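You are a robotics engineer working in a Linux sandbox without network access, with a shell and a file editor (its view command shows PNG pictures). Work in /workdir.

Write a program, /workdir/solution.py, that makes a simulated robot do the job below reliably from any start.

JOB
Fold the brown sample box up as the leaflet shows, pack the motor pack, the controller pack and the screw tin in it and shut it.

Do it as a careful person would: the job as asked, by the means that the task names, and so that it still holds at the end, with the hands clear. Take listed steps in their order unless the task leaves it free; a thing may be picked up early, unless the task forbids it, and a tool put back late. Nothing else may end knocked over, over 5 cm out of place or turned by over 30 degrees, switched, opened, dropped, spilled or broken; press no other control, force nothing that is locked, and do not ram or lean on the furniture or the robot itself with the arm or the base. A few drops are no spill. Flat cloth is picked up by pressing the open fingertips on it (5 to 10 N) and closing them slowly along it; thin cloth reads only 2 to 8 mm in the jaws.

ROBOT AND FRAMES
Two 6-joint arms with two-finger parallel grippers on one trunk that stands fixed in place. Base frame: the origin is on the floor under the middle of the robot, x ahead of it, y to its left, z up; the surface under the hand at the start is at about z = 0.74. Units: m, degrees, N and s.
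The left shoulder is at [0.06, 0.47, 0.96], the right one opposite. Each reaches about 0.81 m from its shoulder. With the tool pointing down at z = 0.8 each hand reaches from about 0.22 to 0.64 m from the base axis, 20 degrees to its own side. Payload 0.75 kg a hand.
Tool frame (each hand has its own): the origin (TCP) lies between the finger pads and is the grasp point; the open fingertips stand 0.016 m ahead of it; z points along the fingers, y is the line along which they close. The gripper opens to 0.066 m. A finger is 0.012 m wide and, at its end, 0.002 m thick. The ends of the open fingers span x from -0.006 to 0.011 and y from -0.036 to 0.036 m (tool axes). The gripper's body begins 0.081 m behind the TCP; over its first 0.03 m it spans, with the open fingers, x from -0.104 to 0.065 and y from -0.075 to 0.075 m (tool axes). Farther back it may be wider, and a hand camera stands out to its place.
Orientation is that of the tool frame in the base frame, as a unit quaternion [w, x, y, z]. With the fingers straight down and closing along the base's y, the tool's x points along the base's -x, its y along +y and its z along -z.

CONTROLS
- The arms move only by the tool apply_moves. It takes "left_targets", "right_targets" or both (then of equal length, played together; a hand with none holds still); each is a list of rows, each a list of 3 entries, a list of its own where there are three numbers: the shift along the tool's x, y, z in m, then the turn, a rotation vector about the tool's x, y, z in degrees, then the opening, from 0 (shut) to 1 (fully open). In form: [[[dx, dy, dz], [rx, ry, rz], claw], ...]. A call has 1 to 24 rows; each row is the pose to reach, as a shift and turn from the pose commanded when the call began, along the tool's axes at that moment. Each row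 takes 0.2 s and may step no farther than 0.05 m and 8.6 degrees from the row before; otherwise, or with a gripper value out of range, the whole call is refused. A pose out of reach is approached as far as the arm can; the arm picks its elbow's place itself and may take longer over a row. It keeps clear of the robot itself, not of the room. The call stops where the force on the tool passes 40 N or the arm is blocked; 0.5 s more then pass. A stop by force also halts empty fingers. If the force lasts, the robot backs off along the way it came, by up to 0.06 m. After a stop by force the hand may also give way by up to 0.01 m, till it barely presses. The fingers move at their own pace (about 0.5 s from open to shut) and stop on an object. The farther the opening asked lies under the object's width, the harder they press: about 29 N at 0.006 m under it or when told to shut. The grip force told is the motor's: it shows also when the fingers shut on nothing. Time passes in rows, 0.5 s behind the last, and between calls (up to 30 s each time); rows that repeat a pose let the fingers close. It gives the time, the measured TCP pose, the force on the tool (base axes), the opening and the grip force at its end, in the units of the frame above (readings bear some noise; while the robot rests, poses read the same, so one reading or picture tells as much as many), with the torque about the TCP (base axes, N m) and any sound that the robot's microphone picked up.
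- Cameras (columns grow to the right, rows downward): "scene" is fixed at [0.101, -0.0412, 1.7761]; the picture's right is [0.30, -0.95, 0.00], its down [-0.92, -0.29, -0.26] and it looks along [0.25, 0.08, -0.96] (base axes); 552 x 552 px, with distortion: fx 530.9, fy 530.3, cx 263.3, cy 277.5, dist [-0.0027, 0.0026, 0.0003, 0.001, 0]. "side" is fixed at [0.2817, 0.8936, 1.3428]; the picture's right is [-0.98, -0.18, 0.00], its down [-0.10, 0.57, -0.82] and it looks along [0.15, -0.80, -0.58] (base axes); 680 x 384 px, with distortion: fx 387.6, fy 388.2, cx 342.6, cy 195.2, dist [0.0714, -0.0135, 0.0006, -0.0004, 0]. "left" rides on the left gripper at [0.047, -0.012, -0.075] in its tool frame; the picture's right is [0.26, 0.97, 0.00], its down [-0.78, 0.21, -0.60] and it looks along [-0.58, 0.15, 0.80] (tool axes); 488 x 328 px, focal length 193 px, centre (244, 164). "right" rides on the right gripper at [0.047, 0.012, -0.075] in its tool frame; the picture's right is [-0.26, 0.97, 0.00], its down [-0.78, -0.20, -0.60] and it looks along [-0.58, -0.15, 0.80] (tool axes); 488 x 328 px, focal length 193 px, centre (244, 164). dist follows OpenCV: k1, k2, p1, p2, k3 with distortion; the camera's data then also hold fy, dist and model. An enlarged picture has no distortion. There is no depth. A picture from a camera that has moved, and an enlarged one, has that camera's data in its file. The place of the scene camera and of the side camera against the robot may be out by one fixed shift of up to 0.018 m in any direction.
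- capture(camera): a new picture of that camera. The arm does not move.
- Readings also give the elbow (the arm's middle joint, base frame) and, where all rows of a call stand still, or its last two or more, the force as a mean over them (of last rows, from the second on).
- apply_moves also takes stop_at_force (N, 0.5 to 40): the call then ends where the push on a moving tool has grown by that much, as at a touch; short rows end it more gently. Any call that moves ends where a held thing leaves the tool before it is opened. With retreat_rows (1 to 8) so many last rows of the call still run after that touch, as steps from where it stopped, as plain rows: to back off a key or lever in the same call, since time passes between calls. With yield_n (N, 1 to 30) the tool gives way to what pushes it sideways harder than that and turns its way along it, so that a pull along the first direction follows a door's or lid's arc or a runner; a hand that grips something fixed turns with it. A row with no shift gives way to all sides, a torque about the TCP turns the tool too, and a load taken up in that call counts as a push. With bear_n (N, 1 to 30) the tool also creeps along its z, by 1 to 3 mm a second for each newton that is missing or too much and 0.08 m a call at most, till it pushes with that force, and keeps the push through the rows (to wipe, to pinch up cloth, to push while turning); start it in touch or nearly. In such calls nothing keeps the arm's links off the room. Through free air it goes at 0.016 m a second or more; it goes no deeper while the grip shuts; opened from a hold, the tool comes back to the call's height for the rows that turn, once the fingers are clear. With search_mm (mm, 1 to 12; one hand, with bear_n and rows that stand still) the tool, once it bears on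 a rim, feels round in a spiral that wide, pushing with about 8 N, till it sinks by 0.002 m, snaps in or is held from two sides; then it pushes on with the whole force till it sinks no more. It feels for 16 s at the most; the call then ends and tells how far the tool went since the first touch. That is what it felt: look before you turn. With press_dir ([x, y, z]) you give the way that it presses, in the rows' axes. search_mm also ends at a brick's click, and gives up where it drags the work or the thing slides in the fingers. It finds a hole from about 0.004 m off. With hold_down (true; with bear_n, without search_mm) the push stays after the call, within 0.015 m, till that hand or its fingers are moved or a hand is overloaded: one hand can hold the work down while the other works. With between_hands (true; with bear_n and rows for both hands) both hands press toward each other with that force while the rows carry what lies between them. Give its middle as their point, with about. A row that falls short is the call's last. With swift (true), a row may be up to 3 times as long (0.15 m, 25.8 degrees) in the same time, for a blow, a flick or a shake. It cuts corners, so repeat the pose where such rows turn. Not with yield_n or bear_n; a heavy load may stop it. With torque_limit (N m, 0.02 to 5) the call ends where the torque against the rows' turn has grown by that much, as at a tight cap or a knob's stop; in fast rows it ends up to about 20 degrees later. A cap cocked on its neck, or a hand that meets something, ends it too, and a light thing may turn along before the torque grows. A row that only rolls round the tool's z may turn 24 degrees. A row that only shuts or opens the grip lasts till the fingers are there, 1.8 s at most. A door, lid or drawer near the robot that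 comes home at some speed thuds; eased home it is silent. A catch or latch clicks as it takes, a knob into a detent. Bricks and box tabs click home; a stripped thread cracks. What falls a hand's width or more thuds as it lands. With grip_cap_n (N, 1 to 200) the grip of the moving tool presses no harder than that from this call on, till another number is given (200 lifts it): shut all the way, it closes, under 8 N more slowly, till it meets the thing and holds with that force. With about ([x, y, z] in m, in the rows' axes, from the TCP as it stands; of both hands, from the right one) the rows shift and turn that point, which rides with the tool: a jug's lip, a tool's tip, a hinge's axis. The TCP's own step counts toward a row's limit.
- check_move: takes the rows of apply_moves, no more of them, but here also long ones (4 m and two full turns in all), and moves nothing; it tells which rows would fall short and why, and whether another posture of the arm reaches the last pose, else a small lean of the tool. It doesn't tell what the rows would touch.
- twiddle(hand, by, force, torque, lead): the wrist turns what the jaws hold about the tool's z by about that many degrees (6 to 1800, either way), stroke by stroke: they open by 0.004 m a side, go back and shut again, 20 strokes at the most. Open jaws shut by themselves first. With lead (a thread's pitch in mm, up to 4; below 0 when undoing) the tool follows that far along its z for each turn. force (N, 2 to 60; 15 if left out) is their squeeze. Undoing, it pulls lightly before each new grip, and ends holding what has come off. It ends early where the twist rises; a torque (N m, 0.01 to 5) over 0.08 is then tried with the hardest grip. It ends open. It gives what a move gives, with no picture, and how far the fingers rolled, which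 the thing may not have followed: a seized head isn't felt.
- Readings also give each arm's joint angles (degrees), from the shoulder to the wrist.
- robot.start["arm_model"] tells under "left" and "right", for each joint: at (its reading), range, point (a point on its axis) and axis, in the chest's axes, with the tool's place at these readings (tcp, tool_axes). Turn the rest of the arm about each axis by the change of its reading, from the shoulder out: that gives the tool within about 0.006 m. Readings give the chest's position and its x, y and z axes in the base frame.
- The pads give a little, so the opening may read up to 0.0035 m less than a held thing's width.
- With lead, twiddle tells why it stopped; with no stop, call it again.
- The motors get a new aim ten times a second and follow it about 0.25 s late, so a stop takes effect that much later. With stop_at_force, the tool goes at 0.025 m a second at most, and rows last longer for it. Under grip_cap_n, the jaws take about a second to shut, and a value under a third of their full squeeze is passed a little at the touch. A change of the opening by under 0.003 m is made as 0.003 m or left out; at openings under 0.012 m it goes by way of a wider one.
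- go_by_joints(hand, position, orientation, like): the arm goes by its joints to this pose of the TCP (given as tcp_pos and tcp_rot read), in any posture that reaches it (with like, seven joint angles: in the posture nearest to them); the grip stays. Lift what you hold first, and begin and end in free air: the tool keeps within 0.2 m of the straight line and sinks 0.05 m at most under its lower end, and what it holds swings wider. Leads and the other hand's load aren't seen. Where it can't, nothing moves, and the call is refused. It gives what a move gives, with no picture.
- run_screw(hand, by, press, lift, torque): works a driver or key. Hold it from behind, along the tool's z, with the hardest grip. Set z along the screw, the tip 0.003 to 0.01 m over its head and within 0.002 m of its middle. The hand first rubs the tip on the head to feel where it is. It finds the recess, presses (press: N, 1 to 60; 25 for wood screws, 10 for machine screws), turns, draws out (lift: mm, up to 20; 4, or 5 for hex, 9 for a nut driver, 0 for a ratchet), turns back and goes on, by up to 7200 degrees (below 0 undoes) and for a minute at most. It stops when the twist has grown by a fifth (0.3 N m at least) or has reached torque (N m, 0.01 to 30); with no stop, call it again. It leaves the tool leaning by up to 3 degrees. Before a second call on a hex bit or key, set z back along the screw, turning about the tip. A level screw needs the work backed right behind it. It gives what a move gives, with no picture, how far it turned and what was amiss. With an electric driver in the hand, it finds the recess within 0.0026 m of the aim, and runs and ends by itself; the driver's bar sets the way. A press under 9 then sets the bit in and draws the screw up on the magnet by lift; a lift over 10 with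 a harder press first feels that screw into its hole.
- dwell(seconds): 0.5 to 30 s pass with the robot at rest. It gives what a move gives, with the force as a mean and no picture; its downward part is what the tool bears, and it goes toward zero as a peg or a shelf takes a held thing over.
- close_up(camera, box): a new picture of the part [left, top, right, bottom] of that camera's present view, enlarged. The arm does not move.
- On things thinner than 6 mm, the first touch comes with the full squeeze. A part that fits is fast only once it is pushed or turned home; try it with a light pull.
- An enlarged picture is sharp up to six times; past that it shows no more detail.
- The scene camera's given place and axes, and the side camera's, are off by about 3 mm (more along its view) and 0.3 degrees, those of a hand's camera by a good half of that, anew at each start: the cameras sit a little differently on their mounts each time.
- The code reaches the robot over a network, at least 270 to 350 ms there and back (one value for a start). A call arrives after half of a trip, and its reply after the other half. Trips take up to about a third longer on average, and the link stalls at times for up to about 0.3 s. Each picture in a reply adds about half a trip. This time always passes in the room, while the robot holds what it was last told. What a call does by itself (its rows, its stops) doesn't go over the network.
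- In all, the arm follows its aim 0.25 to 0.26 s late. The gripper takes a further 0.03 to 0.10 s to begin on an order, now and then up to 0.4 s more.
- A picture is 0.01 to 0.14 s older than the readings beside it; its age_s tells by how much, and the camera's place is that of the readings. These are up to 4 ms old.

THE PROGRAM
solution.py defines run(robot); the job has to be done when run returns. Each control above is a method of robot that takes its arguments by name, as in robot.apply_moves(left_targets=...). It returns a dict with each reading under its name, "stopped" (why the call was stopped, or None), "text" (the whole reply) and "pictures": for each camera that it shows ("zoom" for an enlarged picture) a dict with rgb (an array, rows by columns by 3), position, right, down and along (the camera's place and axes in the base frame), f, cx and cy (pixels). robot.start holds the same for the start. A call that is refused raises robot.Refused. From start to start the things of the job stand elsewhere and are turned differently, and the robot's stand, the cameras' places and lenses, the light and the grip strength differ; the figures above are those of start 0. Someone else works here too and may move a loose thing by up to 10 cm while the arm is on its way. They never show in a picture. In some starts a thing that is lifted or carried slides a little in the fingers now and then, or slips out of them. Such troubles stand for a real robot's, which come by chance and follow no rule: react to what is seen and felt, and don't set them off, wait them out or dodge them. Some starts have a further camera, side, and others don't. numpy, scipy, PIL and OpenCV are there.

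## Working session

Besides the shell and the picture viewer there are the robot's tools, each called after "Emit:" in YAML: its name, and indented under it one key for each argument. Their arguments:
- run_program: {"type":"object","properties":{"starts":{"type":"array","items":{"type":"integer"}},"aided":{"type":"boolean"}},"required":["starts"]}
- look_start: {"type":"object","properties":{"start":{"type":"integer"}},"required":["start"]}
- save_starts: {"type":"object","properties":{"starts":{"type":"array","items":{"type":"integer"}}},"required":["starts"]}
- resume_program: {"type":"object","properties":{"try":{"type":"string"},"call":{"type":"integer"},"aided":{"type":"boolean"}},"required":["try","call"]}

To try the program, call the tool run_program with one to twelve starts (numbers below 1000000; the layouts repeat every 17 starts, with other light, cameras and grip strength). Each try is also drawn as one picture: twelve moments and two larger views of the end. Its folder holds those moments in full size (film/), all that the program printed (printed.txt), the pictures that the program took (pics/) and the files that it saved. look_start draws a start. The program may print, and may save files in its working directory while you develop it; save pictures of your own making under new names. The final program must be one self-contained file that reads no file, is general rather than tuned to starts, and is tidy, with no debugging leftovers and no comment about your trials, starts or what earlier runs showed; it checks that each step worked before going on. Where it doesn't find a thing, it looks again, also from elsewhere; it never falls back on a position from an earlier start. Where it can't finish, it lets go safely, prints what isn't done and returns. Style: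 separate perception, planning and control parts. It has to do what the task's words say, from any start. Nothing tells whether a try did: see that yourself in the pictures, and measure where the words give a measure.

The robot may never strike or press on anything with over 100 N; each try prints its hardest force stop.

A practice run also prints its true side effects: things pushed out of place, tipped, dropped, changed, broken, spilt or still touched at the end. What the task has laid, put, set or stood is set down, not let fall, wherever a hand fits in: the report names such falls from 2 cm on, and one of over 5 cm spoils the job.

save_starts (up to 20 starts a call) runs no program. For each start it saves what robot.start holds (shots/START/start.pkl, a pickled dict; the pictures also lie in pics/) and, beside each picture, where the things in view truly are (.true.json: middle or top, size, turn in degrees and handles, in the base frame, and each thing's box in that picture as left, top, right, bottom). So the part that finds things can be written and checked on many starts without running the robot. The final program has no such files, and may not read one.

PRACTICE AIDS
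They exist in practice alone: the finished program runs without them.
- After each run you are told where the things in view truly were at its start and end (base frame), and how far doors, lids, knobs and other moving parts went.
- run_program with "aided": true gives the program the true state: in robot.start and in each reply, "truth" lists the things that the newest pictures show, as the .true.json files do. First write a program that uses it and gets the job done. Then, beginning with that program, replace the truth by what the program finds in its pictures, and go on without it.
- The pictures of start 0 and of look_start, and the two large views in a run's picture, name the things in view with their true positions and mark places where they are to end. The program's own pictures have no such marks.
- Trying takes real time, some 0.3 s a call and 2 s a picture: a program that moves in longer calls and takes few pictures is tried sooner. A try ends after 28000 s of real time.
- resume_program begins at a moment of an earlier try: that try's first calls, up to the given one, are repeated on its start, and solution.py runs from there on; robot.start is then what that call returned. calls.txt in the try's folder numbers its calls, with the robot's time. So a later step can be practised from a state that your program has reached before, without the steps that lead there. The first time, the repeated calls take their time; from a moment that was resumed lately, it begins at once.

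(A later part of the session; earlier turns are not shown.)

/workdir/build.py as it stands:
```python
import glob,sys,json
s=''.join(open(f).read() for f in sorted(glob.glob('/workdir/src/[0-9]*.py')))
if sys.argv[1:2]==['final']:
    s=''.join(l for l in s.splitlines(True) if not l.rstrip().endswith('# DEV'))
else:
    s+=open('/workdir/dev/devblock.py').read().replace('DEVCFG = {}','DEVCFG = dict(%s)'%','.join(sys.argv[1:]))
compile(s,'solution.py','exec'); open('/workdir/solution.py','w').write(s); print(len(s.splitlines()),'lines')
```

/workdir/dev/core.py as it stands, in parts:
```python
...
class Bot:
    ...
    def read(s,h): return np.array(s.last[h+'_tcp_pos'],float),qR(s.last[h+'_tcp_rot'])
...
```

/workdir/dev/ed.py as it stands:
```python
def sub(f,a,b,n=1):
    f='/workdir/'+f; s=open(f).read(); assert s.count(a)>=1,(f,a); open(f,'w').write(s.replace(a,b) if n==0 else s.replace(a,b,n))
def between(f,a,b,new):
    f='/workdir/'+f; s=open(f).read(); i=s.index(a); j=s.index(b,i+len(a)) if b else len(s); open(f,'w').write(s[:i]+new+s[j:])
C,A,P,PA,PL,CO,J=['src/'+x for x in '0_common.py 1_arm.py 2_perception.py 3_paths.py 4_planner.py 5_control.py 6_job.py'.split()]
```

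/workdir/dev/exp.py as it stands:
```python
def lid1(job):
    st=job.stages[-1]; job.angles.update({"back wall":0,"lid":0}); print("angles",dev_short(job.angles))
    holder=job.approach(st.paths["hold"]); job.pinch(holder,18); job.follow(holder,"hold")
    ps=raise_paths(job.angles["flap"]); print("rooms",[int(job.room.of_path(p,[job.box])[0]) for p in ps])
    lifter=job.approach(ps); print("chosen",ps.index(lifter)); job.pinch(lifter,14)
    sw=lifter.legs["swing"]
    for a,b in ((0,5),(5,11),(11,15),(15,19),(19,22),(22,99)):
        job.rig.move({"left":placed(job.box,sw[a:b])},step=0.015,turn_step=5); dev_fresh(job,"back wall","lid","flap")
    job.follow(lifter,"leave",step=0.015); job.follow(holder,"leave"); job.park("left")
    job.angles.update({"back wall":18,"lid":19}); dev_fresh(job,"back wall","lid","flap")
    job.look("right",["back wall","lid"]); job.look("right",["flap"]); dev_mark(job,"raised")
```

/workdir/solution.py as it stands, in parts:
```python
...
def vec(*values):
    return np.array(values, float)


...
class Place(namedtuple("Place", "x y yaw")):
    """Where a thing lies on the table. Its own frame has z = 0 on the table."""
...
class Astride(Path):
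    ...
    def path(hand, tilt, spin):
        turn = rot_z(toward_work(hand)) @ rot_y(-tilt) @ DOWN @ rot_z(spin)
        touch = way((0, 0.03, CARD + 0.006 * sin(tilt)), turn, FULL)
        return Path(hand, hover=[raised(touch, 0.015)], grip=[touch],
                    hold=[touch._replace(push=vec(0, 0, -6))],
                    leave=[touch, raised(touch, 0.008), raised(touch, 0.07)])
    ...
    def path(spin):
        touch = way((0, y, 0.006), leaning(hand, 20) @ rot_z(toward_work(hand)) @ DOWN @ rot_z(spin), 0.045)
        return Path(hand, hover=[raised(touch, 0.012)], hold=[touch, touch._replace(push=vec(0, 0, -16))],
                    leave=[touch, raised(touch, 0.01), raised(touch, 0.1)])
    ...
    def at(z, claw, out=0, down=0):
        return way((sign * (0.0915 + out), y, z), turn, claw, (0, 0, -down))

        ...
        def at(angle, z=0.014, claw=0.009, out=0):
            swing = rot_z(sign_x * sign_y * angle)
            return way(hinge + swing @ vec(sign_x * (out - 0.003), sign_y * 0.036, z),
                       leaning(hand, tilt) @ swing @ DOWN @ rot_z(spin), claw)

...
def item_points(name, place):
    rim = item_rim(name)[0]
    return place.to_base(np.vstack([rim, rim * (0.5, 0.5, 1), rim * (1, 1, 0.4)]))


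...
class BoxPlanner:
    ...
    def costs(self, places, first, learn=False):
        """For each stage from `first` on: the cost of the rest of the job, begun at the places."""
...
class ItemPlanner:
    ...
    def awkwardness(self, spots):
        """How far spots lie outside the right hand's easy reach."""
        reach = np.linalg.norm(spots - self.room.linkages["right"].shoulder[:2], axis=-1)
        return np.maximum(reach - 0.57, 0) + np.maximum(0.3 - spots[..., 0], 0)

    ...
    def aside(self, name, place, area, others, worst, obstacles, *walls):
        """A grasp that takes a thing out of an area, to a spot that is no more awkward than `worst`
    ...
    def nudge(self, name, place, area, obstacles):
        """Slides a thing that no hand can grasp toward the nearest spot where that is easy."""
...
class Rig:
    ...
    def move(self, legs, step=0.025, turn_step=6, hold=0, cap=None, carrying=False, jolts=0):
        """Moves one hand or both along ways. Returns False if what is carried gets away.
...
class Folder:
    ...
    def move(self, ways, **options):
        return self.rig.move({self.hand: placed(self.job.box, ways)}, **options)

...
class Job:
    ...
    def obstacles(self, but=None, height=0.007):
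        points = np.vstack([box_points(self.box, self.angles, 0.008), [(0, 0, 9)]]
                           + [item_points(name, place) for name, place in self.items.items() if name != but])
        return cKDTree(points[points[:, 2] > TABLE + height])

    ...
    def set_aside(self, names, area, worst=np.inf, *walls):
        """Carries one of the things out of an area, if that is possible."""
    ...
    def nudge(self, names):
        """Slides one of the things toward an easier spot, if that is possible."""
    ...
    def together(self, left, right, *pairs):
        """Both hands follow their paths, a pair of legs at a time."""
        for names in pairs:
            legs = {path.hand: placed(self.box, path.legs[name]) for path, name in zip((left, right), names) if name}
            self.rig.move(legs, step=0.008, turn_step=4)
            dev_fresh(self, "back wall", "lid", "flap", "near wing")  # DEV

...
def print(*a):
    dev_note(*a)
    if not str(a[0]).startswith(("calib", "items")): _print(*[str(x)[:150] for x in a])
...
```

```bash
cd /workdir; sed -n 1,330p src/2_perception.py
```

```text
# =============================================================================
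# Perception
# =============================================================================


class Picture:
    """A picture with its camera. Colours are relative to the table's."""

    def __init__(self, data, white=None):
        self.position = vec(*data["position"])
        self.axes = np.array([data["right"], data["down"], data["along"]], float)
        self.focal = vec(data["f"], data.get("fy", data["f"]))
        self.centre = vec(data["cx"], data["cy"])
        self.distortion = data.get("dist")
        self.size = vec(*data["rgb"].shape[1::-1])
        colour = cv2.GaussianBlur(data["rgb"].astype(np.float32), (0, 0), 0.7)
        self.white = self.table_colour(colour) if white is None else white
        self.colour = colour / self.white.astype(np.float32)
        self.light = self.colour.mean(2)
        self.warmth = (self.colour[..., 0] - self.colour[..., 2]) / (3 * self.light + 0.1)

    def table_colour(self, colour):
        """The usual colour of what is bright and not brown in the working area."""
        x, y = np.meshgrid(np.arange(0.24, 0.56, 0.005), np.arange(-0.3, 0.5, 0.005))
        seen = self.sample(colour, np.stack([x, y, np.full_like(x, TABLE)], -1)).reshape(-1, 3)
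        light = seen.sum(1)
        plain = (light > 0) & (seen[:, 0] - seen[:, 2] < 0.08 * light)
        if plain.sum() < 30:
            return np.full(3, np.percentile(colour, 90))
        return np.median(seen[plain & (light >= 0.75 * np.percentile(light[plain], 90))], 0)

    def moved(self, error):
        """The same picture, with its camera shifted and turned (radians) by `error`."""
        picture = copy(self)
        picture.position = self.position + error[:3]
        picture.axes = self.axes @ Rotation.from_rotvec(error[3:]).as_matrix().T
        return picture

    def project(self, points):
        """Pixel positions; points behind the camera land far outside."""
        local = (points - self.position) @ self.axes.T
        x, y = np.moveaxis(local[..., :2] / np.maximum(local[..., 2:], 1e-6), -1, 0).clip(-80, 80)
        if self.distortion is not None:
            k1, k2, p1, p2, k3 = self.distortion
            r = np.minimum(x * x + y * y, 1.5)
            gain = 1 + r * (k1 + r * (k2 + r * k3))
            x, y = (x * gain + 2 * p1 * x * y + p2 * (r + 2 * x * x),
                    y * gain + 2 * p2 * x * y + p1 * (r + 2 * y * y))
        return np.stack([x, y], -1) * self.focal + self.centre

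    def hull_of(self, corners):
        """The outline of a convex body, in sixteenths of a pixel; what is behind the camera is cut off."""
        depth = (corners - self.position) @ self.axes[2] - 0.005
        points = [corners[depth > 0]]
        for corner, behind in zip(corners[depth <= 0], depth[depth <= 0]):
            points.append(corner + (points[0] - corner) * (behind / (behind - depth[depth > 0]))[:, None])
        pixels = np.round(16 * (self.project(np.vstack(points)) - 0.5)).astype(np.int32)
        return cv2.convexHull(pixels) if len(pixels) else np.full((1, 1, 2), -99, np.int32)

    def sample(self, image, points):
        """Values of an image where the points show; zero outside."""
        pixels = (self.project(points) - 0.5).astype(np.float32)
        grid = pixels.reshape(-1, pixels.shape[-2], 2)
        values = cv2.remap(image, grid, None, cv2.INTER_LINEAR)
        return values.reshape(pixels.shape[:-1] + image.shape[2:])

    def pixel_size(self, points):
        return np.abs((points - self.position) @ self.axes[2]) / self.focal[0]

    def shows(self, points, border=4):
        """Whether points lie within the picture and are not behind the robot's stand."""
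        pixels = self.project(points)
        inside = ((pixels > border) & (pixels < self.size - border)).all(-1)
        for height in (STAND_UNDER, STAND_TOP):
            share = (height - points[..., 2]) / (self.position[2] - points[..., 2] + 1e-9)
            crossing = points[..., 0] + share * (self.position[0] - points[..., 0])
            inside &= (crossing > STAND_FRONT) | (share > 1) | (share < 0)
        return inside

    def is_card(self):
        return (self.warmth > 0.1) & (self.light > 0.22)

    def is_table(self):
        return (np.abs(self.warmth + 0.015) < 0.033) & (self.light > 0.66)

    def card_evidence(self):
        plain = (self.warmth < 0.06) & (self.light > 0.55)
        return self.is_card().astype(np.float32) - plain

    def cut_evidence(self, pixel_size):
        """Up to 1 on the thin dark lines and dashes by which the card's cut edges show."""
        disc = cv2.getStructuringElement(cv2.MORPH_ELLIPSE, (max(5, int(0.006 / pixel_size) | 1),) * 2)
        around = cv2.morphologyEx(self.light, cv2.MORPH_CLOSE, disc)
        depth = (1 - self.light / np.maximum(around, 0.05)) * cv2.dilate(self.is_card().astype(np.uint8), disc)
        return cv2.GaussianBlur(np.clip(5 * depth - 0.3, 0, 1), (0, 0), 0.001 / pixel_size)


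class TopView:
    """A grid on a level plane: rows run along the base's y, columns along its x."""

    def __init__(self, x_range, y_range, step, height=TABLE):
        self.corner, self.step = vec(x_range[0], y_range[0]), step
        x, y = np.meshgrid(np.arange(*x_range, step), np.arange(*y_range, step))
        self.points = np.stack([x, y, np.full_like(x, height)], -1)

    @classmethod
    def around(cls, place, half, step, height=TABLE):
        return cls((place.x - half, place.x + half), (place.y - half, place.y + half), step, height)

    def fill(self, polygons):
        """A mask of the convex hulls of the given sets of points."""
        mask = np.zeros(self.points.shape[:2], np.uint8)
        for polygon in polygons:
            cells = np.round(16 * (polygon[:, :2] - self.corner) / self.step).astype(np.int32)
            cv2.fillConvexPoly(mask, cv2.convexHull(cells), 1, shift=4)
        return mask

    def match(self, image, pattern):
        """How well a square pattern fits with its middle on each cell."""
        scores = cv2.filter2D(image, -1, pattern, borderType=cv2.BORDER_CONSTANT)
        return scores / np.abs(pattern).sum()

    def best_place(self, evidence, shapes, yaws, radius, allowed=None, ignored=()):
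        """Where shapes lie best on positive evidence with negative evidence round them."""
        cells = int(radius / self.step)
        frame = TopView.around(Place(0, 0, 0), (cells + 0.25) * self.step, self.step)
        frame.corner = np.full(2, -cells * self.step)
        band = np.ones((2 * int(0.012 / self.step) + 1,) * 2, np.uint8)
        best = (-1, None)
        for yaw in yaws:
            turn = rot_z(yaw)[:2, :2].T
            inside = frame.fill([shape @ turn for shape in shapes])
            inside = cv2.morphologyEx(inside, cv2.MORPH_CLOSE, np.ones((3, 3), np.uint8))
            pattern = 2.0 * inside - cv2.erode(inside, band) - cv2.dilate(inside, band)
            pattern *= 1 - frame.fill([shape @ turn for shape in ignored])
            scores = self.match(evidence, pattern.astype(np.float32))
            if allowed is not None:
                scores[~allowed] = -1
            cell = np.unravel_index(scores.argmax(), scores.shape)
            if scores[cell] > best[0]:
                best = (scores[cell], Place(*self.points[cell][:2], yaw))
        return best


def cast_on_table(picture, points, height=TABLE):
    """Where the camera sees the points against a level plane."""
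    share = (picture.position[2] - height) / np.maximum(picture.position[2] - points[:, 2:], 0.02)
    return picture.position + share * (points - picture.position)


# ----------------------------------------------------------------- the room

class Leaflet(Place):
    """The middle of the leaflet's foot; it leans back along its own x."""

    WIDTH, HEIGHT, LEAN, DEPTH = 0.425, 0.28, 27, 0.17

    def corners(self):
        back = self.HEIGHT * np.tan(np.radians(self.LEAN))
        return self.to_base([(x, side * self.WIDTH / 2, z) for side in (1, -1)
                             for x, z in ((0, 0), (back, self.HEIGHT), (self.DEPTH, 0))])

    def clearance(self, points):
        x, y, z = np.moveaxis(self.to_own(points), -1, 0)
        gaps = np.stack([z * sin(self.LEAN) - x * cos(self.LEAN), np.abs(y) - self.WIDTH / 2,
                         z - self.HEIGHT])
        return np.linalg.norm(np.maximum(gaps, 0), axis=0) + np.minimum(gaps.max(0), 0)


def find_leaflet(picture):
    view = TopView((0.3, 0.95), (-0.45, 0.8), 0.0025)
    cream = (picture.warmth > 0.02) & (picture.warmth < 0.08) & (picture.light > 0.8)
    evidence = picture.sample(cream.astype(np.float32) - picture.is_table(), view.points)

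    def strip(front, back, half):
        return np.array([(front, -half), (back, -half), (back, half), (front, half)])

    def search(yaws):
        return view.best_place(evidence, [strip(0, 0.06, Leaflet.WIDTH / 2)], yaws, 0.25,
                               ignored=[strip(0.025, 0.1, 0.3)])

    score, place = search(search(np.arange(-48, 49, 3))[1].yaw + np.arange(-2, 2.1, 0.5))
    return Leaflet(*place) if score > 0.4 else None


class TableTop:
    """The part of the table that pictures show, as a convex polygon."""

    def __init__(self, pictures):
        view = TopView((0.1, 0.9), (-0.7, 0.8), 0.004)
        mask = np.zeros(view.points.shape[:2], bool)
        for picture in pictures:
            steep = unit(picture.position - view.points)[..., 2] > 0.65
            mask |= steep & (picture.sample(picture.is_table().astype(np.float32), view.points) > 0.5)
        mask = cv2.morphologyEx(mask.astype(np.uint8), cv2.MORPH_OPEN, np.ones((5, 5), np.uint8))
        _, labels, stats, _ = cv2.connectedComponentsWithStats(mask)
        large = 1 + np.flatnonzero(stats[1:, cv2.CC_STAT_AREA] > 0.1 * stats[1:, cv2.CC_STAT_AREA].max())
        hull = cv2.convexHull(view.points[np.isin(labels, large)][:, :2].astype(np.float32))
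        corners = cv2.approxPolyDP(hull, 0.005, True)[:, 0].astype(float)
        along = unit(np.roll(corners, -1, 0) - corners)
        self.inward = np.c_[-along[:, 1], along[:, 0]]
        self.offsets = dot(self.inward, corners)

    def depth(self, points):
        """How far inside the polygon the points lie."""
        return (points[..., :2] @ self.inward.T - self.offsets).min(-1)


# ------------------------------------------------------------------ the box

class BoxModel:
    """The panels of the box at a place, folded by the given angles."""

    NAMES = list(PANELS)
    CORNERS = max(len(panel.outline) for panel in PANELS.values())

    def __init__(self, place, angles):
        self.place, self.angles = place, angles
        frames = panel_frames(place, angles)
        self.turns = np.array([frames[name][0] for name in self.NAMES])
        self.shifts = np.array([frames[name][1] for name in self.NAMES])

    def from_flat(self, panel, points):
        return apply(self.turns[panel], points) + self.shifts[panel]

    def panel_corners(self):
        return [self.from_flat(index, corners) for index, corners in enumerate(RIMS.corners)]

    def silhouette(self, picture, panels):
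        """A mask of the chosen panels in a picture."""
        mask = np.zeros(picture.light.shape, np.uint8)
        for index in np.flatnonzero(panels):
            cv2.fillConvexPoly(mask, picture.hull_of(self.from_flat(index, RIMS.corners[index])), 1, shift=4)
        return mask

    def cut_edges(self, picture, panels):
        """Points on the chosen panels' cut edges that show, and how squarely they face the camera."""
        chosen = panels[RIMS.panel] & RIMS.is_free
        points = self.from_flat(RIMS.panel[chosen], RIMS.point[chosen])
        facing = dot(apply(self.turns[RIMS.panel[chosen]], RIMS.out[chosen]), unit(picture.position - points))
        keep = facing > 0.1
        keep[keep] = self.in_sight(picture, points[keep])
        return points[keep], facing[keep]

    def in_sight(self, picture, points):
        distance = np.linalg.norm(points - picture.position, axis=1)
        return picture.shows(points) & (self.first_hit(picture.position, points)[1] > distance - 0.003)

    def first_hit(self, eye, targets):
        """The panel that each ray from the eye meets first (-1: none), and how far away."""
        rays = np.einsum("pji,nj->npi", self.turns, unit(targets - eye))
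        eyes = np.einsum("pji,pj->pi", self.turns, eye - self.shifts)
        nearest = np.full(rays.shape[:2], np.inf)
        for face in (0, CARD):
            far = (face - eyes[:, 2]) / np.where(rays[..., 2] == 0, 1e-9, rays[..., 2])
            flat = eyes[:, :2] + far[..., None] * rays[..., :2]
            outside = (np.einsum("npi,pki->npk", flat, RIMS.normals) > RIMS.offsets).any(-1)
            nearest = np.minimum(nearest, np.where(outside | (far < 0), np.inf, far))
        return np.where(np.isfinite(nearest.min(1)), nearest.argmin(1), -1), nearest.min(1)

    def crease_motion(self, name, panels, points):
        """How points on the given panels move when a crease folds on by one radian."""
        index = self.NAMES.index(name)
        axis = self.turns[index] @ crease_axis(PANELS[name])
        moved = np.cross(axis, points - self.from_flat(index, PANELS[name].hinge))
        return moved * RIMS.hangs_on[panels, index][:, None]


class Rims:
    """The edges of the flat panels: as half planes, and as points with outward directions."""

    def __init__(self, spacing=0.004):
        names = BoxModel.NAMES
        self.normals = np.zeros((len(names), BoxModel.CORNERS, 2))
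        self.offsets = np.ones((len(names), BoxModel.CORNERS))
        self.hangs_on = np.eye(len(names), dtype=bool)
        rows = []
        for index, panel in enumerate(PANELS.values()):
            if panel.parent:
                self.hangs_on[index] |= self.hangs_on[names.index(panel.parent)]
            for side, (a, b) in enumerate(zip(panel.outline, np.roll(panel.outline, -1, 0))):
                length, along = np.linalg.norm(b - a), unit(b - a)
                out = vec(along[1], -along[0])
                self.normals[index, side], self.offsets[index, side] = out, out @ a
                if length > 0.009:
                    spots = np.linspace(0.003, length - 0.003, int(length / spacing))
                    rows += [(index, *(a + s * along), CARD / 2, *out, 0) for s in spots]
        rows = np.array(rows)
        self.panel, self.point, self.out = rows[:, 0].astype(int), rows[:, 1:4], rows[:, 4:]
        self.corners = [np.vstack([np.insert(panel.outline, 2, z, 1) for z in (0, CARD)]) for panel in PANELS.values()]
        beyond = np.einsum("ni,pki->npk", (self.point + 0.004 * self.out)[:, :2], self.normals) - self.offsets
        self.is_free = (beyond > 0).any(2).all(1)

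    def hanging_on(self, creases):
        """For each panel, whether one of the creases moves it."""
        return self.hangs_on[:, [BoxModel.NAMES.index(name) for name in creases]].any(1)


RIMS = Rims()
Edges = namedtuple("Edges", "panel point normal offset sigma expected")


def peak(values):
    """For each row: where its largest value lies, between the samples, and that value."""
    at = np.clip(values.argmax(1), 1, values.shape[1] - 2)
    before, top, after = (values[np.arange(len(at)), at + k] for k in (-1, 0, 1))
    return at + np.clip(0.5 * (before - after) / np.minimum(before - 2 * top + after, -1e-6), -1, 1), top


def outline_edges(picture, model, reach, ignored):
    """Measures how far the box's outline against the table lies from the model's."""
    point = model.from_flat(RIMS.panel, RIMS.point)
    out, face = apply(model.turns[RIMS.panel], RIMS.out), model.turns[RIMS.panel][..., 2]
    normal = unit(np.cross(np.cross(face, out), point - picture.position))
    normal *= np.sign(dot(normal, out))[:, None]
    point = point + face * np.sign(dot(normal, face))[:, None] * CARD / 2
    keep = picture.shows(point) & (picture.pixel_size(point) * picture.focal[0] > 0.04) & ~ignored[RIMS.panel]
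    for gap in (0.0012, 0.004):
        keep[keep] = model.first_hit(picture.position, (point + gap * normal)[keep])[0] < 0
    panel, point, normal = RIMS.panel[keep], point[keep], normal[keep]
    if not keep.any():
        return Edges(panel, point, normal, np.zeros(0), np.zeros(0), 0)

    step = np.maximum(picture.pixel_size(point), 0.0004) / 2
    count = int(np.clip(reach / np.median(step), 5, 90)) + 6
    spots = point[:, None] + (np.arange(-count, count + 1) * step[:, None])[..., None] * normal[:, None]
    warmth, light = picture.sample(picture.warmth, spots), picture.sample(picture.light, spots)
    drop = (warmth[:, :-4] - warmth[:, 4:])[:, 4:-4]
    card_to_table = ((warmth[:, :-12] > 0.09) & (light[:, :-12] > 0.2)
                     & (warmth[:, 12:] < 0.07) & (light[:, 12:] > 0.42))
```

```bash
cd /workdir; sed -n 331,700p src/2_perception.py
```

```text
    at, strength = peak(np.where(card_to_table, drop, 0))
    found = strength > 0.035
    offset = (at - count + 6) * step
    in_sight = (light[:, count - 6] > 0.3) & (light[:, count + 6] > 0.42)
    return Edges(panel[found], point[found], normal[found], offset[found],
                 (0.0003 + step)[found], (in_sight | found).sum())


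Fit = namedtuple("Fit", "place angles errors information matched expected")


def fit_box(views, place, angles, unknown=(), place_sigma=0.02, reaches=(0.01, 0.005, 0.003, 0.002)):
    """Fits the box's place, its bent creases and the cameras' errors to pictures.

    `views` holds pictures, each with the usual shift and turn (radians) of its camera.
    What hangs on the `unknown` creases is left out.
    """
    creases = [name for name, angle in angles.items() if angle > 5]
    own = 3 + len(creases)
    sigma = np.r_[place_sigma, place_sigma, place_sigma / 0.15, np.full(len(creases), 0.04),
                  np.repeat([view[1:] for view in views], 3)]
    state = np.zeros(len(sigma))

    def current():
        turned = {name: angles[name] + np.degrees(state[3 + k]) for k, name in enumerate(creases)}
        return Place(place.x + state[0], place.y + state[1], place.yaw + np.degrees(state[2])), angles | turned

    for reach in reaches:
        model = BoxModel(*current())
        rows, offsets, sigmas, expected = [], [], [], 0
        for k, view in enumerate(views):
            columns = slice(own + 6 * k, own + 6 * k + 6)
            picture = view[0].moved(state[columns])
            edges = outline_edges(picture, model, reach, RIMS.hanging_on(unknown))
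            row = np.zeros((len(edges.offset), len(state)))
            row[:, :2] = edges.normal[:, :2]
            row[:, 2] = np.cross(edges.point - model.place.origin, edges.normal)[:, 2]
            for column, name in enumerate(creases, 3):
                row[:, column] = dot(model.crease_motion(name, edges.panel, edges.point), edges.normal)
            row[:, columns] = -np.c_[edges.normal, np.cross(edges.point - picture.position, edges.normal)]
            rows, offsets, sigmas = rows + [row], offsets + [edges.offset], sigmas + [edges.sigma]
            expected += edges.expected
        rows, offsets, sigmas = np.vstack(rows), np.concatenate(offsets), np.concatenate(sigmas)
        change = np.zeros(len(state))
        for width in np.geomspace(reach / 2, reach / 8, 6):
            # Neighbouring points of an edge err alike, so each counts only in part.
            scale = np.hypot(sigmas, width)
            weights = 0.2 / scale**2 / (1 + ((offsets - rows @ change) / scale)**2)**2
            information = rows.T @ (rows * weights[:, None])
            change = np.linalg.solve(information + np.diag(sigma**-2.0),
                                     rows.T @ (weights * offsets) - state / sigma**2)
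        state += change
    matched = (np.abs(offsets - rows @ change) < 0.0005 + 1.5 * sigmas).sum()
    return Fit(*current(), state[own:].reshape(-1, 6), information, matched, expected)


class CreaseGauge:
    """Rates angles for some creases by what one picture shows of the panels that hang on them."""

    CUT_WORTH = 40

    def __init__(self, picture, model, creases):
        self.picture, self.moving = picture, RIMS.hanging_on(creases)
        corners = np.vstack([points for points, moves in zip(model.panel_corners(), self.moving) if moves])
        size = max(np.linalg.norm(corners.mean(0) - picture.position), 0.1) / picture.focal[0]
        self.card = picture.card_evidence() * (1 - model.silhouette(picture, ~self.moving)) * (size / MM)**2
        self.cuts = picture.cut_evidence(size) - 0.15 * (picture.light > 0.4).astype(np.float32)
        fixed = ~self.moving[RIMS.panel]
        rims = model.from_flat(RIMS.panel[fixed], RIMS.point[fixed])
        for x, y in picture.project(rims[model.in_sight(picture, rims)]):
            cv2.circle(self.cuts, (int(x), int(y)), int(0.0028 / size), 0, -1)

    def rating(self, model):
        """In square mm of card that lies where the model has it; a cut edge counts as a strip."""
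        points, facing = model.cut_edges(self.picture, self.moving)
        cuts = self.picture.sample(self.cuts, points) @ np.minimum(2 * facing, 1) if len(points) else 0
        return cv2.sumElems(self.card * model.silhouette(self.picture, self.moving))[0] + self.CUT_WORTH * cuts


MOST_BENT = {"side": 100, "back ear": 110, "front ear": 110, "front wall": 100, "inner wall": 130,
             "wing": 110, "flap": 92, "back wall": 95, "lid": 100}


def measure_creases(pictures, place, angles, creases):
    """The angles of one or two creases that fit the pictures best. Unseen creases keep theirs."""
    ranges = {name: (0, MOST_BENT[name.removeprefix("far ").removeprefix("near ")]) for name in creases}
    gauges = [CreaseGauge(picture, BoxModel(place, angles), ranges) for picture in pictures]

    def rating(values):
        model = BoxModel(place, angles | dict(zip(ranges, values)))
        doubt = sum(min(abs(value - angles[name]), 30) for name, value in zip(ranges, values))
        return sum(gauge.rating(model) for gauge in gauges) - 3 * doubt

    step = 2.0 * 2**len(ranges) - 1
    best = max(product(*(np.arange(low, high + 1, step) for low, high in ranges.values())), key=rating)
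    while step > 0.8:
        step /= 2
        best = max(product(*([value - step, value, value + step] for value in best)), key=rating)
    return dict(zip(ranges, best))


def locate_box(views, place, angles, creases):
    """Fits the box near a place. Returns the fit and the measured angles of the named creases.

    If too little shows apart from the panels that hang on these, they are measured beforehand.
    """
    reaches = (0.02, 0.012, 0.006, 0.003, 0.002)
    fit = fit_box(views, place, angles, creases, reaches=reaches)
    if not creases:
        return fit, {}
    if fit.matched < max(50, 0.6 * fit.expected):
        rough = measure_creases([view[0] for view in views], place, angles, creases)
        fit = max(fit, fit_box(views, place, angles | rough, reaches=reaches), key=lambda each: each.matched)
    pictures = [view[0].moved(error) for view, error in zip(views, fit.errors)]
    return fit, measure_creases(pictures, fit.place, fit.angles, creases)


def search_box(picture, place, angles, distance, turn, step=0.004):
    """Looks for the box within `distance` and `turn` of a place, by its shape alone."""
    model = BoxModel(place, angles)
    shapes = [place.to_own(cast_on_table(picture, corners))[:, :2] for corners in model.panel_corners()]
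    radius = np.linalg.norm(np.vstack(shapes), axis=1).max() + 0.02
    view = TopView.around(place, distance + radius, step)
    evidence = picture.sample(picture.card_evidence(), view.points)
    allowed = np.linalg.norm(view.points - place.origin, axis=-1) < distance
    yaws = place.yaw + np.arange(-turn, turn + 1, 3)
    return view.best_place(evidence, shapes, yaws, radius, allowed)


def calibrate(scene_pictures, hand_views, misalignments, place):
    """Finds the errors of the scene camera and of both arms from pictures of the flat blank.

    `hand_views` holds (hand, joint angles, picture). Sets the terms of the
    misalignments; returns the blank's place, the scene camera's error and how
    many views of each hand were of use.
    """
    scene_sigma = vec(0.01, 0.01, 0.01, 0.005, 0.005, 0.005)
    place_sigma = vec(0.05, 0.05, 0.2)
    state = np.zeros(45)
    for attempt in range(4):
        scene_error = state[3:9] * scene_sigma
        shift = state[:3] * place_sigma
        blank = Place(place.x + shift[0], place.y + shift[1], place.yaw + np.degrees(shift[2]))
        views = [(None, picture.moved(scene_error), slice(3, 9), np.diag(scene_sigma))
                 for picture in scene_pictures]
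        for hand, joints, picture in hand_views:
            arm, first = misalignments[hand], 9 + 18 * HANDS.index(hand)
            picture = picture.moved(arm.camera_error(joints, picture.position))
            views.append((hand, picture, slice(first, first + 18), arm.camera_jacobian(joints, picture.position)))
        rows, values, used = [], [], dict.fromkeys((None,) + HANDS, 0)
        for hand, picture, columns, jacobian in views:
            measured = locate_camera(picture, blank, rough=hand is not None and attempt == 0)
            if measured is None:
                continue
            error, information = measured
            row = np.zeros((6, len(state)))
            row[:, columns] = jacobian
            row[:2, :2] = -np.eye(2) * place_sigma[:2]
            row[:, 2] = -np.r_[np.cross(UP, picture.position - blank.origin), UP] * place_sigma[2]
            slack = vec(4e-4, 4e-4, 4e-4, 1.5e-3, 1.5e-3, 1.5e-3) if hand else np.full(6, 1e-4)
            whiten = np.linalg.inv(np.linalg.cholesky(np.linalg.inv(information) + np.diag(slack**2)))
            rows.append(whiten @ row)
            values.append(whiten @ error)
            used[hand] += 1
        if not rows:
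            break
        rows, values, change = np.array(rows), np.array(values), np.zeros(len(state))
        for _ in range(8):
            weights = 1 / (1 + ((values - rows @ change)**2).mean(1) / 4)
            change = np.linalg.solve(np.einsum("v,vki,vkj->ij", weights, rows, rows) + np.eye(len(state)),
                                     np.einsum("v,vki,vk->i", weights, rows, values) - state)
        state += change
        print("calib", attempt, used, np.sqrt(((values - rows @ change)**2).mean(1)).round(1))  # DEV
        for k, hand in enumerate(HANDS):
            misalignments[hand].terms = state[9 + 18 * k:27 + 18 * k].copy()
    shift = state[:3] * place_sigma
    blank = Place(place.x + shift[0], place.y + shift[1], place.yaw + np.degrees(shift[2]))
    return blank, state[3:9] * scene_sigma, used


def locate_camera(picture, blank, rough):
    """The error of a camera's place against the flat blank, and how well it is known."""
    start = np.zeros(6)
    if rough:
        seen = search_box(picture, blank, {}, 0.06, 9, step=0.005)[1]
        start[:3] = blank.to_base(seen.to_own(picture.position)) - picture.position
        start[5] = np.radians(blank.yaw - seen.yaw)
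    reaches = (0.025, 0.018, 0.012) * rough + (0.012, 0.008, 0.005, 0.003, 0.002)
    fit = fit_box([(picture.moved(start), 0.02, 0.1)], blank, {}, place_sigma=1e-7, reaches=reaches)
    if fit.matched < max(30, 0.6 * fit.expected):
        return None
    turn = Rotation.from_rotvec(fit.errors[0, 3:]) * Rotation.from_rotvec(start[3:])
    prior = np.diag(np.repeat([0.02, 0.1], 3)**-2)
    return np.r_[start[:3] + fit.errors[0, :3], turn.as_rotvec()], fit.information[3:, 3:] + prior


# ---------------------------------------------------------------- the things

def edge_field(colour, blur):
    """Edge directions as doubled angles, with a length of about 1 on any clear edge."""
    colour = cv2.GaussianBlur(colour, (0, 0), blur)
    dx, dy = (cv2.Sobel(colour, -1, *order, scale=blur / 8) for order in ((1, 0), (0, 1)))
    field = np.dstack([(dx * dx - dy * dy).mean(2), (2 * dx * dy).mean(2)])
    return field / ((dx * dx + dy * dy).mean(2, keepdims=True) + 0.02**2)


def doubled(directions):
    x, y = np.moveaxis(unit(directions), -1, 0)
    return np.stack([x * x - y * y, 2 * x * y], -1)


def rim_points(corners, height):
    """Points along a level polygon, and the outward directions there."""
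    points, outs = [], []
    for a, b in zip(corners, np.roll(corners, -1, 0)):
        count = max(2, int(np.linalg.norm(b - a) / 0.005))
        points += [a + (b - a) * (k + 0.5) / count for k in range(count)]
        outs += [unit(vec(b[1] - a[1], a[0] - b[0]))] * count
    return np.insert(points, 2, height, 1), np.insert(outs, 2, 0, 1)


def item_rim(name):
    return rim_points(item_outline(name), ITEMS[name].height)


def fit_edges(picture, rim, outs, place, floor, span, turn, solid=True):
    """The best place near the given one for a rim, with the foot of a solid below it, and a score up to 1."""
    sharp = edge_field(picture.colour, 0.8)
    for step, turn_step in ((0.002, 7.5), (0.001, 2.5), (0.0005, 1)):
        field = cv2.GaussianBlur(sharp, (0, 0), max(0.3, 0.4 * step / picture.pixel_size(place.origin)))
        offsets = np.arange(-span, span + 1e-6, step)
        shifts = np.array([(x, y, floor) for x in offsets for y in offsets])
        best = (-1, place)
        for yaw in place.yaw + turn_step * np.arange(-(turn // turn_step), turn // turn_step + 1):
            top, out = Place(place.x, place.y, yaw).to_base(rim), outs @ rot_z(yaw).T
            facing = solid & (dot(out, picture.position - top) > 0)
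            points = np.vstack([top, top[facing] - rim[0, 2] * UP])
            along = np.cross(UP, np.vstack([out, out[facing]]))
            wanted = -doubled(picture.project(points + 0.001 * along) - picture.project(points))
            shown = picture.shows(points)
            agreement = dot(picture.sample(field, points + shifts[:, None]), wanted)
            scores = agreement[:, shown].sum(1) / max(shown.sum(), 0.75 * len(points))
            if scores.max() > best[0]:
                best = (scores.max(), Place(*(shifts[scores.argmax(), :2] + place[:2]), yaw))
        place, span, turn = best[1], step, min(turn, turn_step)
    return best


def colour_likeness(picture, name, place, floor):
    """From 0 to 1: the motor pack is mostly yellow, the controller pack blue and the tin neither.

    Glare washes a top's colours out; it then counts as nearly right, unless another's colour shows.
    """
    top = np.vstack([item_rim(name)[0] * (size, size, 1) for size in (0.25, 0.5, 0.75)])
    red, green, blue = picture.sample(picture.colour, place.to_base(top) + floor * UP).T
    total = red + green + blue + 0.1
    shares = {"motor pack": (2 * green - red - blue > 0.08 * total).mean() / 0.3,
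              "controller pack": (blue - red > 0.06 * total).mean() / 0.25}
    other = max(share for owner, share in shares.items() if owner != name)
    shares["screw tin"] = ((np.abs(blue - red) < 0.08 * total) & (total > 2.4)).mean() / 0.2
    glare = min(1, (total > 3.35).mean() / 0.5)
    return min(1, max(shares[name], 0.8 * glare * (1 - other)))


TIN_LABEL = np.array([(1, 1), (-1, 1), (-1, -1), (1, -1)]) * vec(0.014, 0.01)


def fit_item(picture, name, place, floor=0.0, span=0.015, turn=180):
    """The best place for a thing near the given one, and a score up to 1."""
    turn = min(turn, ITEMS[name].period / 2) * (name != "screw tin")
    score, seen = fit_edges(picture, *item_rim(name), place, floor, span, turn)
    if name == "screw tin":
        # Bare metal can look just like the table; the label then shows where the tin is.
        label = rim_points(TIN_LABEL, ITEMS[name].height)
        by_label, labelled = fit_edges(picture, *label, place, floor, span, 90, solid=False)
        by_rim = fit_edges(picture, *item_rim(name), labelled, floor, 0.001, 0)[0]
        if 0.7 * by_label + 0.4 * by_rim > score:
            score, seen = 0.7 * by_label + 0.4 * by_rim, labelled._replace(yaw=place.yaw)
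    return score * (0.5 + 0.5 * colour_likeness(picture, name, seen, floor)), seen


def search_items(picture, names, table, covers):
    """Finds things anywhere on the table. `covers` are the corners of what else stands there."""
    view = TopView((0.15, 0.76), (-0.56, 0.5), 0.002, TABLE + 0.021)
    hidden = view.fill([cast_on_table(picture, corners, TABLE + 0.021) for corners in covers]) > 0
    field = edge_field(picture.sample(picture.colour, view.points), 1.2)
    field[hidden | ~picture.shows(view.points)] = 0
    barred = hidden | (table.depth(view.points) < -0.03)
    candidates = []
    for name in names:
        rim, outs = item_rim(name)
        scores = np.zeros(hidden.shape)
        for yaw in np.arange(0, ITEMS[name].period, 7.5):
            pattern = np.zeros((2, 49, 49), np.float32)
            column, row = np.round(rim @ rot_z(yaw).T / view.step + 24).astype(int).T[:2]
            pattern[:, row, column] = doubled((outs @ rot_z(yaw).T)[:, :2]).T / len(rim)
            scores = np.maximum(scores, sum(cv2.filter2D(field[..., k], -1, pattern[k]) for k in (0, 1)))
        scores[barred] = 0
        for _ in range(4):
            point = view.points[np.unravel_index(scores.argmax(), scores.shape)]
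            if scores.max() > 0.25:
                candidates.append((*fit_item(picture, name, Place(*point[:2], 0)), name))
            scores[np.linalg.norm(view.points - point, axis=-1) < 0.025] = 0
    found = {}
    print("items", [(n[:3], round(float(s), 2)) for s, p, n in candidates])  # DEV
    for score, place, name in sorted(candidates, reverse=True):
        if name not in found and all(place.distance(other, 0) > 0.038 for _, other in found.values()):
            found[name] = score, place
    return found
```

```bash
cd /workdir; python3 build.py final; wc -l solution.py; grep -n "dev_\|# DEV\|truth" solution.py | head; awk 'length>120{print FILENAME":"FNR": "length}' solution.py | head -30; python3 -m pyflakes solution.py 2>&1 | head
```

```text
2749 lines
2749 solution.py
solution.py:1345: 122
solution.py:1761: 129
solution.py:2396: 128
solution.py:2410: 121
solution.py:2418: 121
solution.py:2481: 135
solution.py:2719: 122
python3.13: No module named pyflakes
```

```bash
cd /workdir; for n in 1345 1761 2396 2410 2418 2481 2719; do sed -n "$((n-1)),$((n+1))p" solution.py; echo ---; done
cat > dev/unused.py <<'E'
import ast,sys,re
src=open('solution.py').read()
t=ast.parse(src)
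names={}
for n in ast.walk(t):
    if isinstance(n,(ast.FunctionDef,ast.ClassDef)): names.setdefault(n.name,n.lineno)
for n in t.body:
    if isinstance(n,ast.Assign):
        for x in ast.walk(n):
            if isinstance(x,ast.Name) and isinstance(x.ctx,ast.Store): names.setdefault(x.id,n.lineno)
    if isinstance(n,(ast.Import,ast.ImportFrom)):
        for a in n.names: names.setdefault((a.asname or a.name).split('.')[0],n.lineno)
for k,l in names.items():
    if len(re.findall(r'\b'+re.escape(k)+r'\b',src))<2 and not k.startswith('__'): print('unused',k,l)
# locals
for f in ast.walk(t):
    if isinstance(f,ast.FunctionDef):
        st={x.id for x in ast.walk(f) if isinstance(x,ast.Name) and isinstance(x.ctx,ast.Store)}
        ld={x.id for x in ast.walk(f) if isinstance(x,ast.Name) and isinstance(x.ctx,ast.Load)}
        for k in st-ld:
            if k!='_': print('local',f.name,k,f.lineno)
        for a in f.args.args:
            if a.arg not in ld and a.arg!='self': print('arg',f.name,a.arg,f.lineno)
# undefined
import builtins
defined=set(names)|set(dir(builtins))
for f in ast.walk(t):
    if isinstance(f,(ast.FunctionDef,ast.Lambda)):
        for a in f.args.args+f.args.kwonlyargs: defined.add(a.arg)
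        if f.args.vararg: defined.add(f.args.vararg.arg)
        if f.args.kwarg: defined.add(f.args.kwarg.arg)
    if isinstance(f,ast.Name) and isinstance(f.ctx,ast.Store): defined.add(f.id)
    if isinstance(f,ast.ExceptHandler) and f.name: defined.add(f.name)
for f in ast.walk(t):
    if isinstance(f,ast.Name) and f.id not in defined: print('undefined',f.id,f.lineno)
E
python3 dev/unused.py
```

```text
                         (0.2 * top, 0.3 * top, 55)])
        swing = [at(angles) for a, b, count in zip(keys, keys[1:], (6, 14, 9)) for angles in np.linspace(a, b, count)[1:]]
        return Path("left", hover=[at(keys[0], 0.024, 70, -3)],
---
                rooms = self.clear_of(path, goals, obstacles, *walls)
                options += [(cost + costs[order[k]] + abs(turn) / 120 + max(16 - rooms[k], 0) / 8, path, start, Place(*goals[k]))
                            for k in np.flatnonzero(rooms > 6)[:4]]
---
                      if not (self.stages[self.done].name == "packing" and self.lies_packed(name))}
            now, ever = ([name for name, place in places.items() if area.query(item_points(name, place)[:, :2])[0].min() < 0.01]
                         for area in (needs.now, needs.ever))
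---
            others = [place for other, place in self.items.items() if other != name]
            transfer = self.item_planner.aside(name, self.items[name], area, others, worst, self.obstacles(name), *walls)
            if transfer:
---
        """Brings one of the things nearer to the right hand's easy reach, if that is possible."""
        return any(self.set_aside([name], area, max(0, self.item_planner.awkwardness(vec(*self.items[name][:2])) - 0.03))
                   or self.nudge([name]) for name in names)
---
        held = (abs(gap - width) < 0.007
                and self.rig.move({hand: [at(step, height, claw=0) for step, height in zip(steps, heights)]}, step=0.02, carrying=True)
                and self.rig.opening(hand) > gap - 0.005)
---
        pusher = self.approach(lid_push_paths(*self.lid_angles()), held=True)
        self.together(pusher, guide, ("up", None), ("wall", "back"), ("wings", "firm"), ("slack", "stop"), (None, "over"))
        self.check_lid(90, 61, 12, "the lid has not come over")
---
arg pack _stage 2510
```

```bash
cd /workdir; cat > /tmp/e.py <<'E'
import sys
sys.path.insert(0,'dev')
from ed import *
sub(PA,'''        swing = [at(angles) for a, b, count in zip(keys, keys[1:], (6, 14, 9)) for angles in np.linspace(a, b, count)[1:]]
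''','''        swing = [at(angles) for a, b, count in zip(keys, keys[1:], (6, 14, 9))
                 for angles in np.linspace(a, b, count)[1:]]
''')
sub(PL,'''                options += [(cost + costs[order[k]] + abs(turn) / 120 + max(16 - rooms[k], 0) / 8, path, start, Place(*goals[k]))
                            for k in np.flatnonzero(rooms > 6)[:4]]
''','''                options += [(cost + costs[order[k]] + abs(turn) / 120 + max(16 - rooms[k], 0) / 8,
                             path, start, Place(*goals[k])) for k in np.flatnonzero(rooms > 6)[:4]]
''')
sub(J,'''            now, ever = ([name for name, place in places.items() if area.query(item_points(name, place)[:, :2])[0].min() < 0.01]
''','''            now, ever = ([name for name, place in places.items()
                          if area.query(item_points(name, place)[:, :2])[0].min() < 0.01]
''')
sub(J,'''            transfer = self.item_planner.aside(name, self.items[name], area, others, worst, self.obstacles(name), *walls)
''','''            transfer = self.item_planner.aside(name, self.items[name], area, others, worst,
                                               self.obstacles(name), *walls)
''')
sub(J,'''        return any(self.set_aside([name], area, max(0, self.item_planner.awkwardness(vec(*self.items[name][:2])) - 0.03))
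                   or self.nudge([name]) for name in names)
''','''        worst = {name: max(0, self.item_planner.awkwardness(vec(*self.items[name][:2])) - 0.03) for name in names}
        return any(self.set_aside([name], area, worst[name]) or self.nudge([name]) for name in names)
''')
sub(J,'''        held = (abs(gap - width) < 0.007
                and self.rig.move({hand: [at(step, height, claw=0) for step, height in zip(steps, heights)]}, step=0.02, carrying=True)
''','''        way = [at(step, height, claw=0) for step, height in zip(steps, heights)]
        held = (abs(gap - width) < 0.007 and self.rig.move({hand: way}, step=0.02, carrying=True)
''')
sub(J,'''        self.together(pusher, guide, ("up", None), ("wall", "back"), ("wings", "firm"), ("slack", "stop"), (None, "over"))
''','''        self.together(pusher, guide, ("up", None), ("wall", "back"), ("wings", "firm"), ("slack", "stop"),
                      (None, "over"))
''')
E
python3 /tmp/e.py; python3 build.py final; awk 'length>120{print FILENAME":"FNR": "length}' solution.py; python3 dev/unused.py; sed -n 2405,2500p solution.py; cp -r src /tmp/src_before_070
```

```text
2753 lines
arg pack _stage 2513
        if now:
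            raise Trouble(f"the {now[0]} cannot be got out of the way")

    def set_aside(self, names, area, worst=np.inf, *walls):
        """Carries one of the things out of an area, if that is possible."""
        for name in names:
            others = [place for other, place in self.items.items() if other != name]
            transfer = self.item_planner.aside(name, self.items[name], area, others, worst,
                                               self.obstacles(name), *walls)
            if transfer:
                self.carry(name, transfer, 0)
                return True
        return False

    def make_easier(self, names, area):
        """Brings one of the things nearer to the right hand's easy reach, if that is possible."""
        worst = {name: max(0, self.item_planner.awkwardness(vec(*self.items[name][:2])) - 0.03) for name in names}
        return any(self.set_aside([name], area, worst[name]) or self.nudge([name]) for name in names)

    def nudge(self, names):
        """Slides one of the things toward an easier spot, if that is possible."""
        for name in names:
            taken = np.vstack([footprint(self.box, self.angles)]
                              + [item_points(other, place) for other, place in self.items.items() if other != name])
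            transfer = self.item_planner.nudge(name, self.items[name], taken[:, :2], self.obstacles(name))
            if transfer:
                self.slide(name, transfer)
                return True
        return False

    def reach_for(self, name, transfer):
        """Hovers over a thing and looks. Returns the steps, fitted to where it lies, or None if it is gone."""
        path, steps = transfer
        self.park(HANDS[path.hand == "left"])
        known = self.items[name]
        for enough in (0.4, 0.25):
            self.travel(path.hand, placed(steps[0], path.legs["hover"])[0])
            score, seen = fit_item(self.eyes.from_hand(path.hand), name, known, turn=15)
            if score >= enough:
                change, shares = np.subtract(seen, known), np.linspace(1, 0, len(steps))
                return [Place(*(step + share * change)) for step, share in zip(steps, shares)]
            self.refind(name, path.hand)
            if self.items[name].distance(known, 0) > 0.005:
                break
        return None

    def refind(self, name, hand):
        self.rig.withdraw(hand)
        self.park(hand)
        self.find_items([name])

    def slide(self, name, transfer):
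        path, steps = transfer.path, self.reach_for(name, transfer)
        if steps:
            self.rig.move({path.hand: placed(steps[0], path.legs["grip"] + path.legs["hold"])}, step=0.006, hold=1)
            self.rig.move({path.hand: [placed(step, path.legs["hold"])[0] for step in steps]}, step=0.01, hold=1)
            self.rig.move({path.hand: placed(steps[-1], path.legs["leave"])}, step=0.01)
            self.refind(name, path.hand)

    def carry(self, name, transfer, floor):
        """Takes a thing, carries it as low as what lies between allows, and sets it down."""
        path, steps = transfer.path, self.reach_for(name, transfer)
        if not steps:
            return False
        hand, grasp, width = path.hand, path.legs["grip"][0], ITEMS[name].width

        def at(step, height, **changes):
            return placed(step, [raised(grasp, height, **changes)])[0]

        self.rig.move({hand: [at(steps[0], 0.03), at(steps[0], 0)]}, step=0.012)
        self.rig.move({hand: [at(steps[0], 0, claw=0)]}, hold=4, cap=14)
        gap = self.rig.opening(hand)
        if abs(gap - ITEMS[name].height) < 0.005:
            topple = self.item_planner.topple(name, path, steps[0], self.obstacles(name))
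            self.rig.move({hand: placed(steps[0], topple.legs["sweep"])}, step=0.005)
        points = self.obstacles(name, 0).data
        near = [np.linalg.norm(points[:, :2] - step[:2], axis=1) < 0.075 for step in steps]
        heights = [points[close, 2].max(initial=TABLE) - TABLE + 0.012 for close in near]
        way = [at(step, height, claw=0) for step, height in zip(steps, heights)]
        held = (abs(gap - width) < 0.007 and self.rig.move({hand: way}, step=0.02, carrying=True)
                and self.rig.opening(hand) > gap - 0.005)
        if held:
            down = at(steps[-1], floor, claw=0)._replace(push=vec(0, 0, -3))
            held = self.rig.move({hand: [at(steps[-1], floor + 0.01, claw=0), down]}, step=0.008, hold=1, carrying=True)
        if not held:
            self.refind(name, hand)
            return False
        self.rig.move({hand: [down._replace(claw=min(FULL, gap + 0.013))]}, hold=2)
        self.rig.move({hand: [at(steps[-1], 0.07, claw=min(FULL, gap + 0.013))]}, step=0.015)
        expected = steps[-1]._replace(yaw=self.items[name].yaw + steps[-1].yaw - transfer.steps[0].yaw)
        score, self.items[name] = fit_item(self.eyes.from_hand(hand), name, expected, floor, turn=15)
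        if score < 0.4:
            self.refind(name, hand)
        return True

    def lies_packed(self, name):
```

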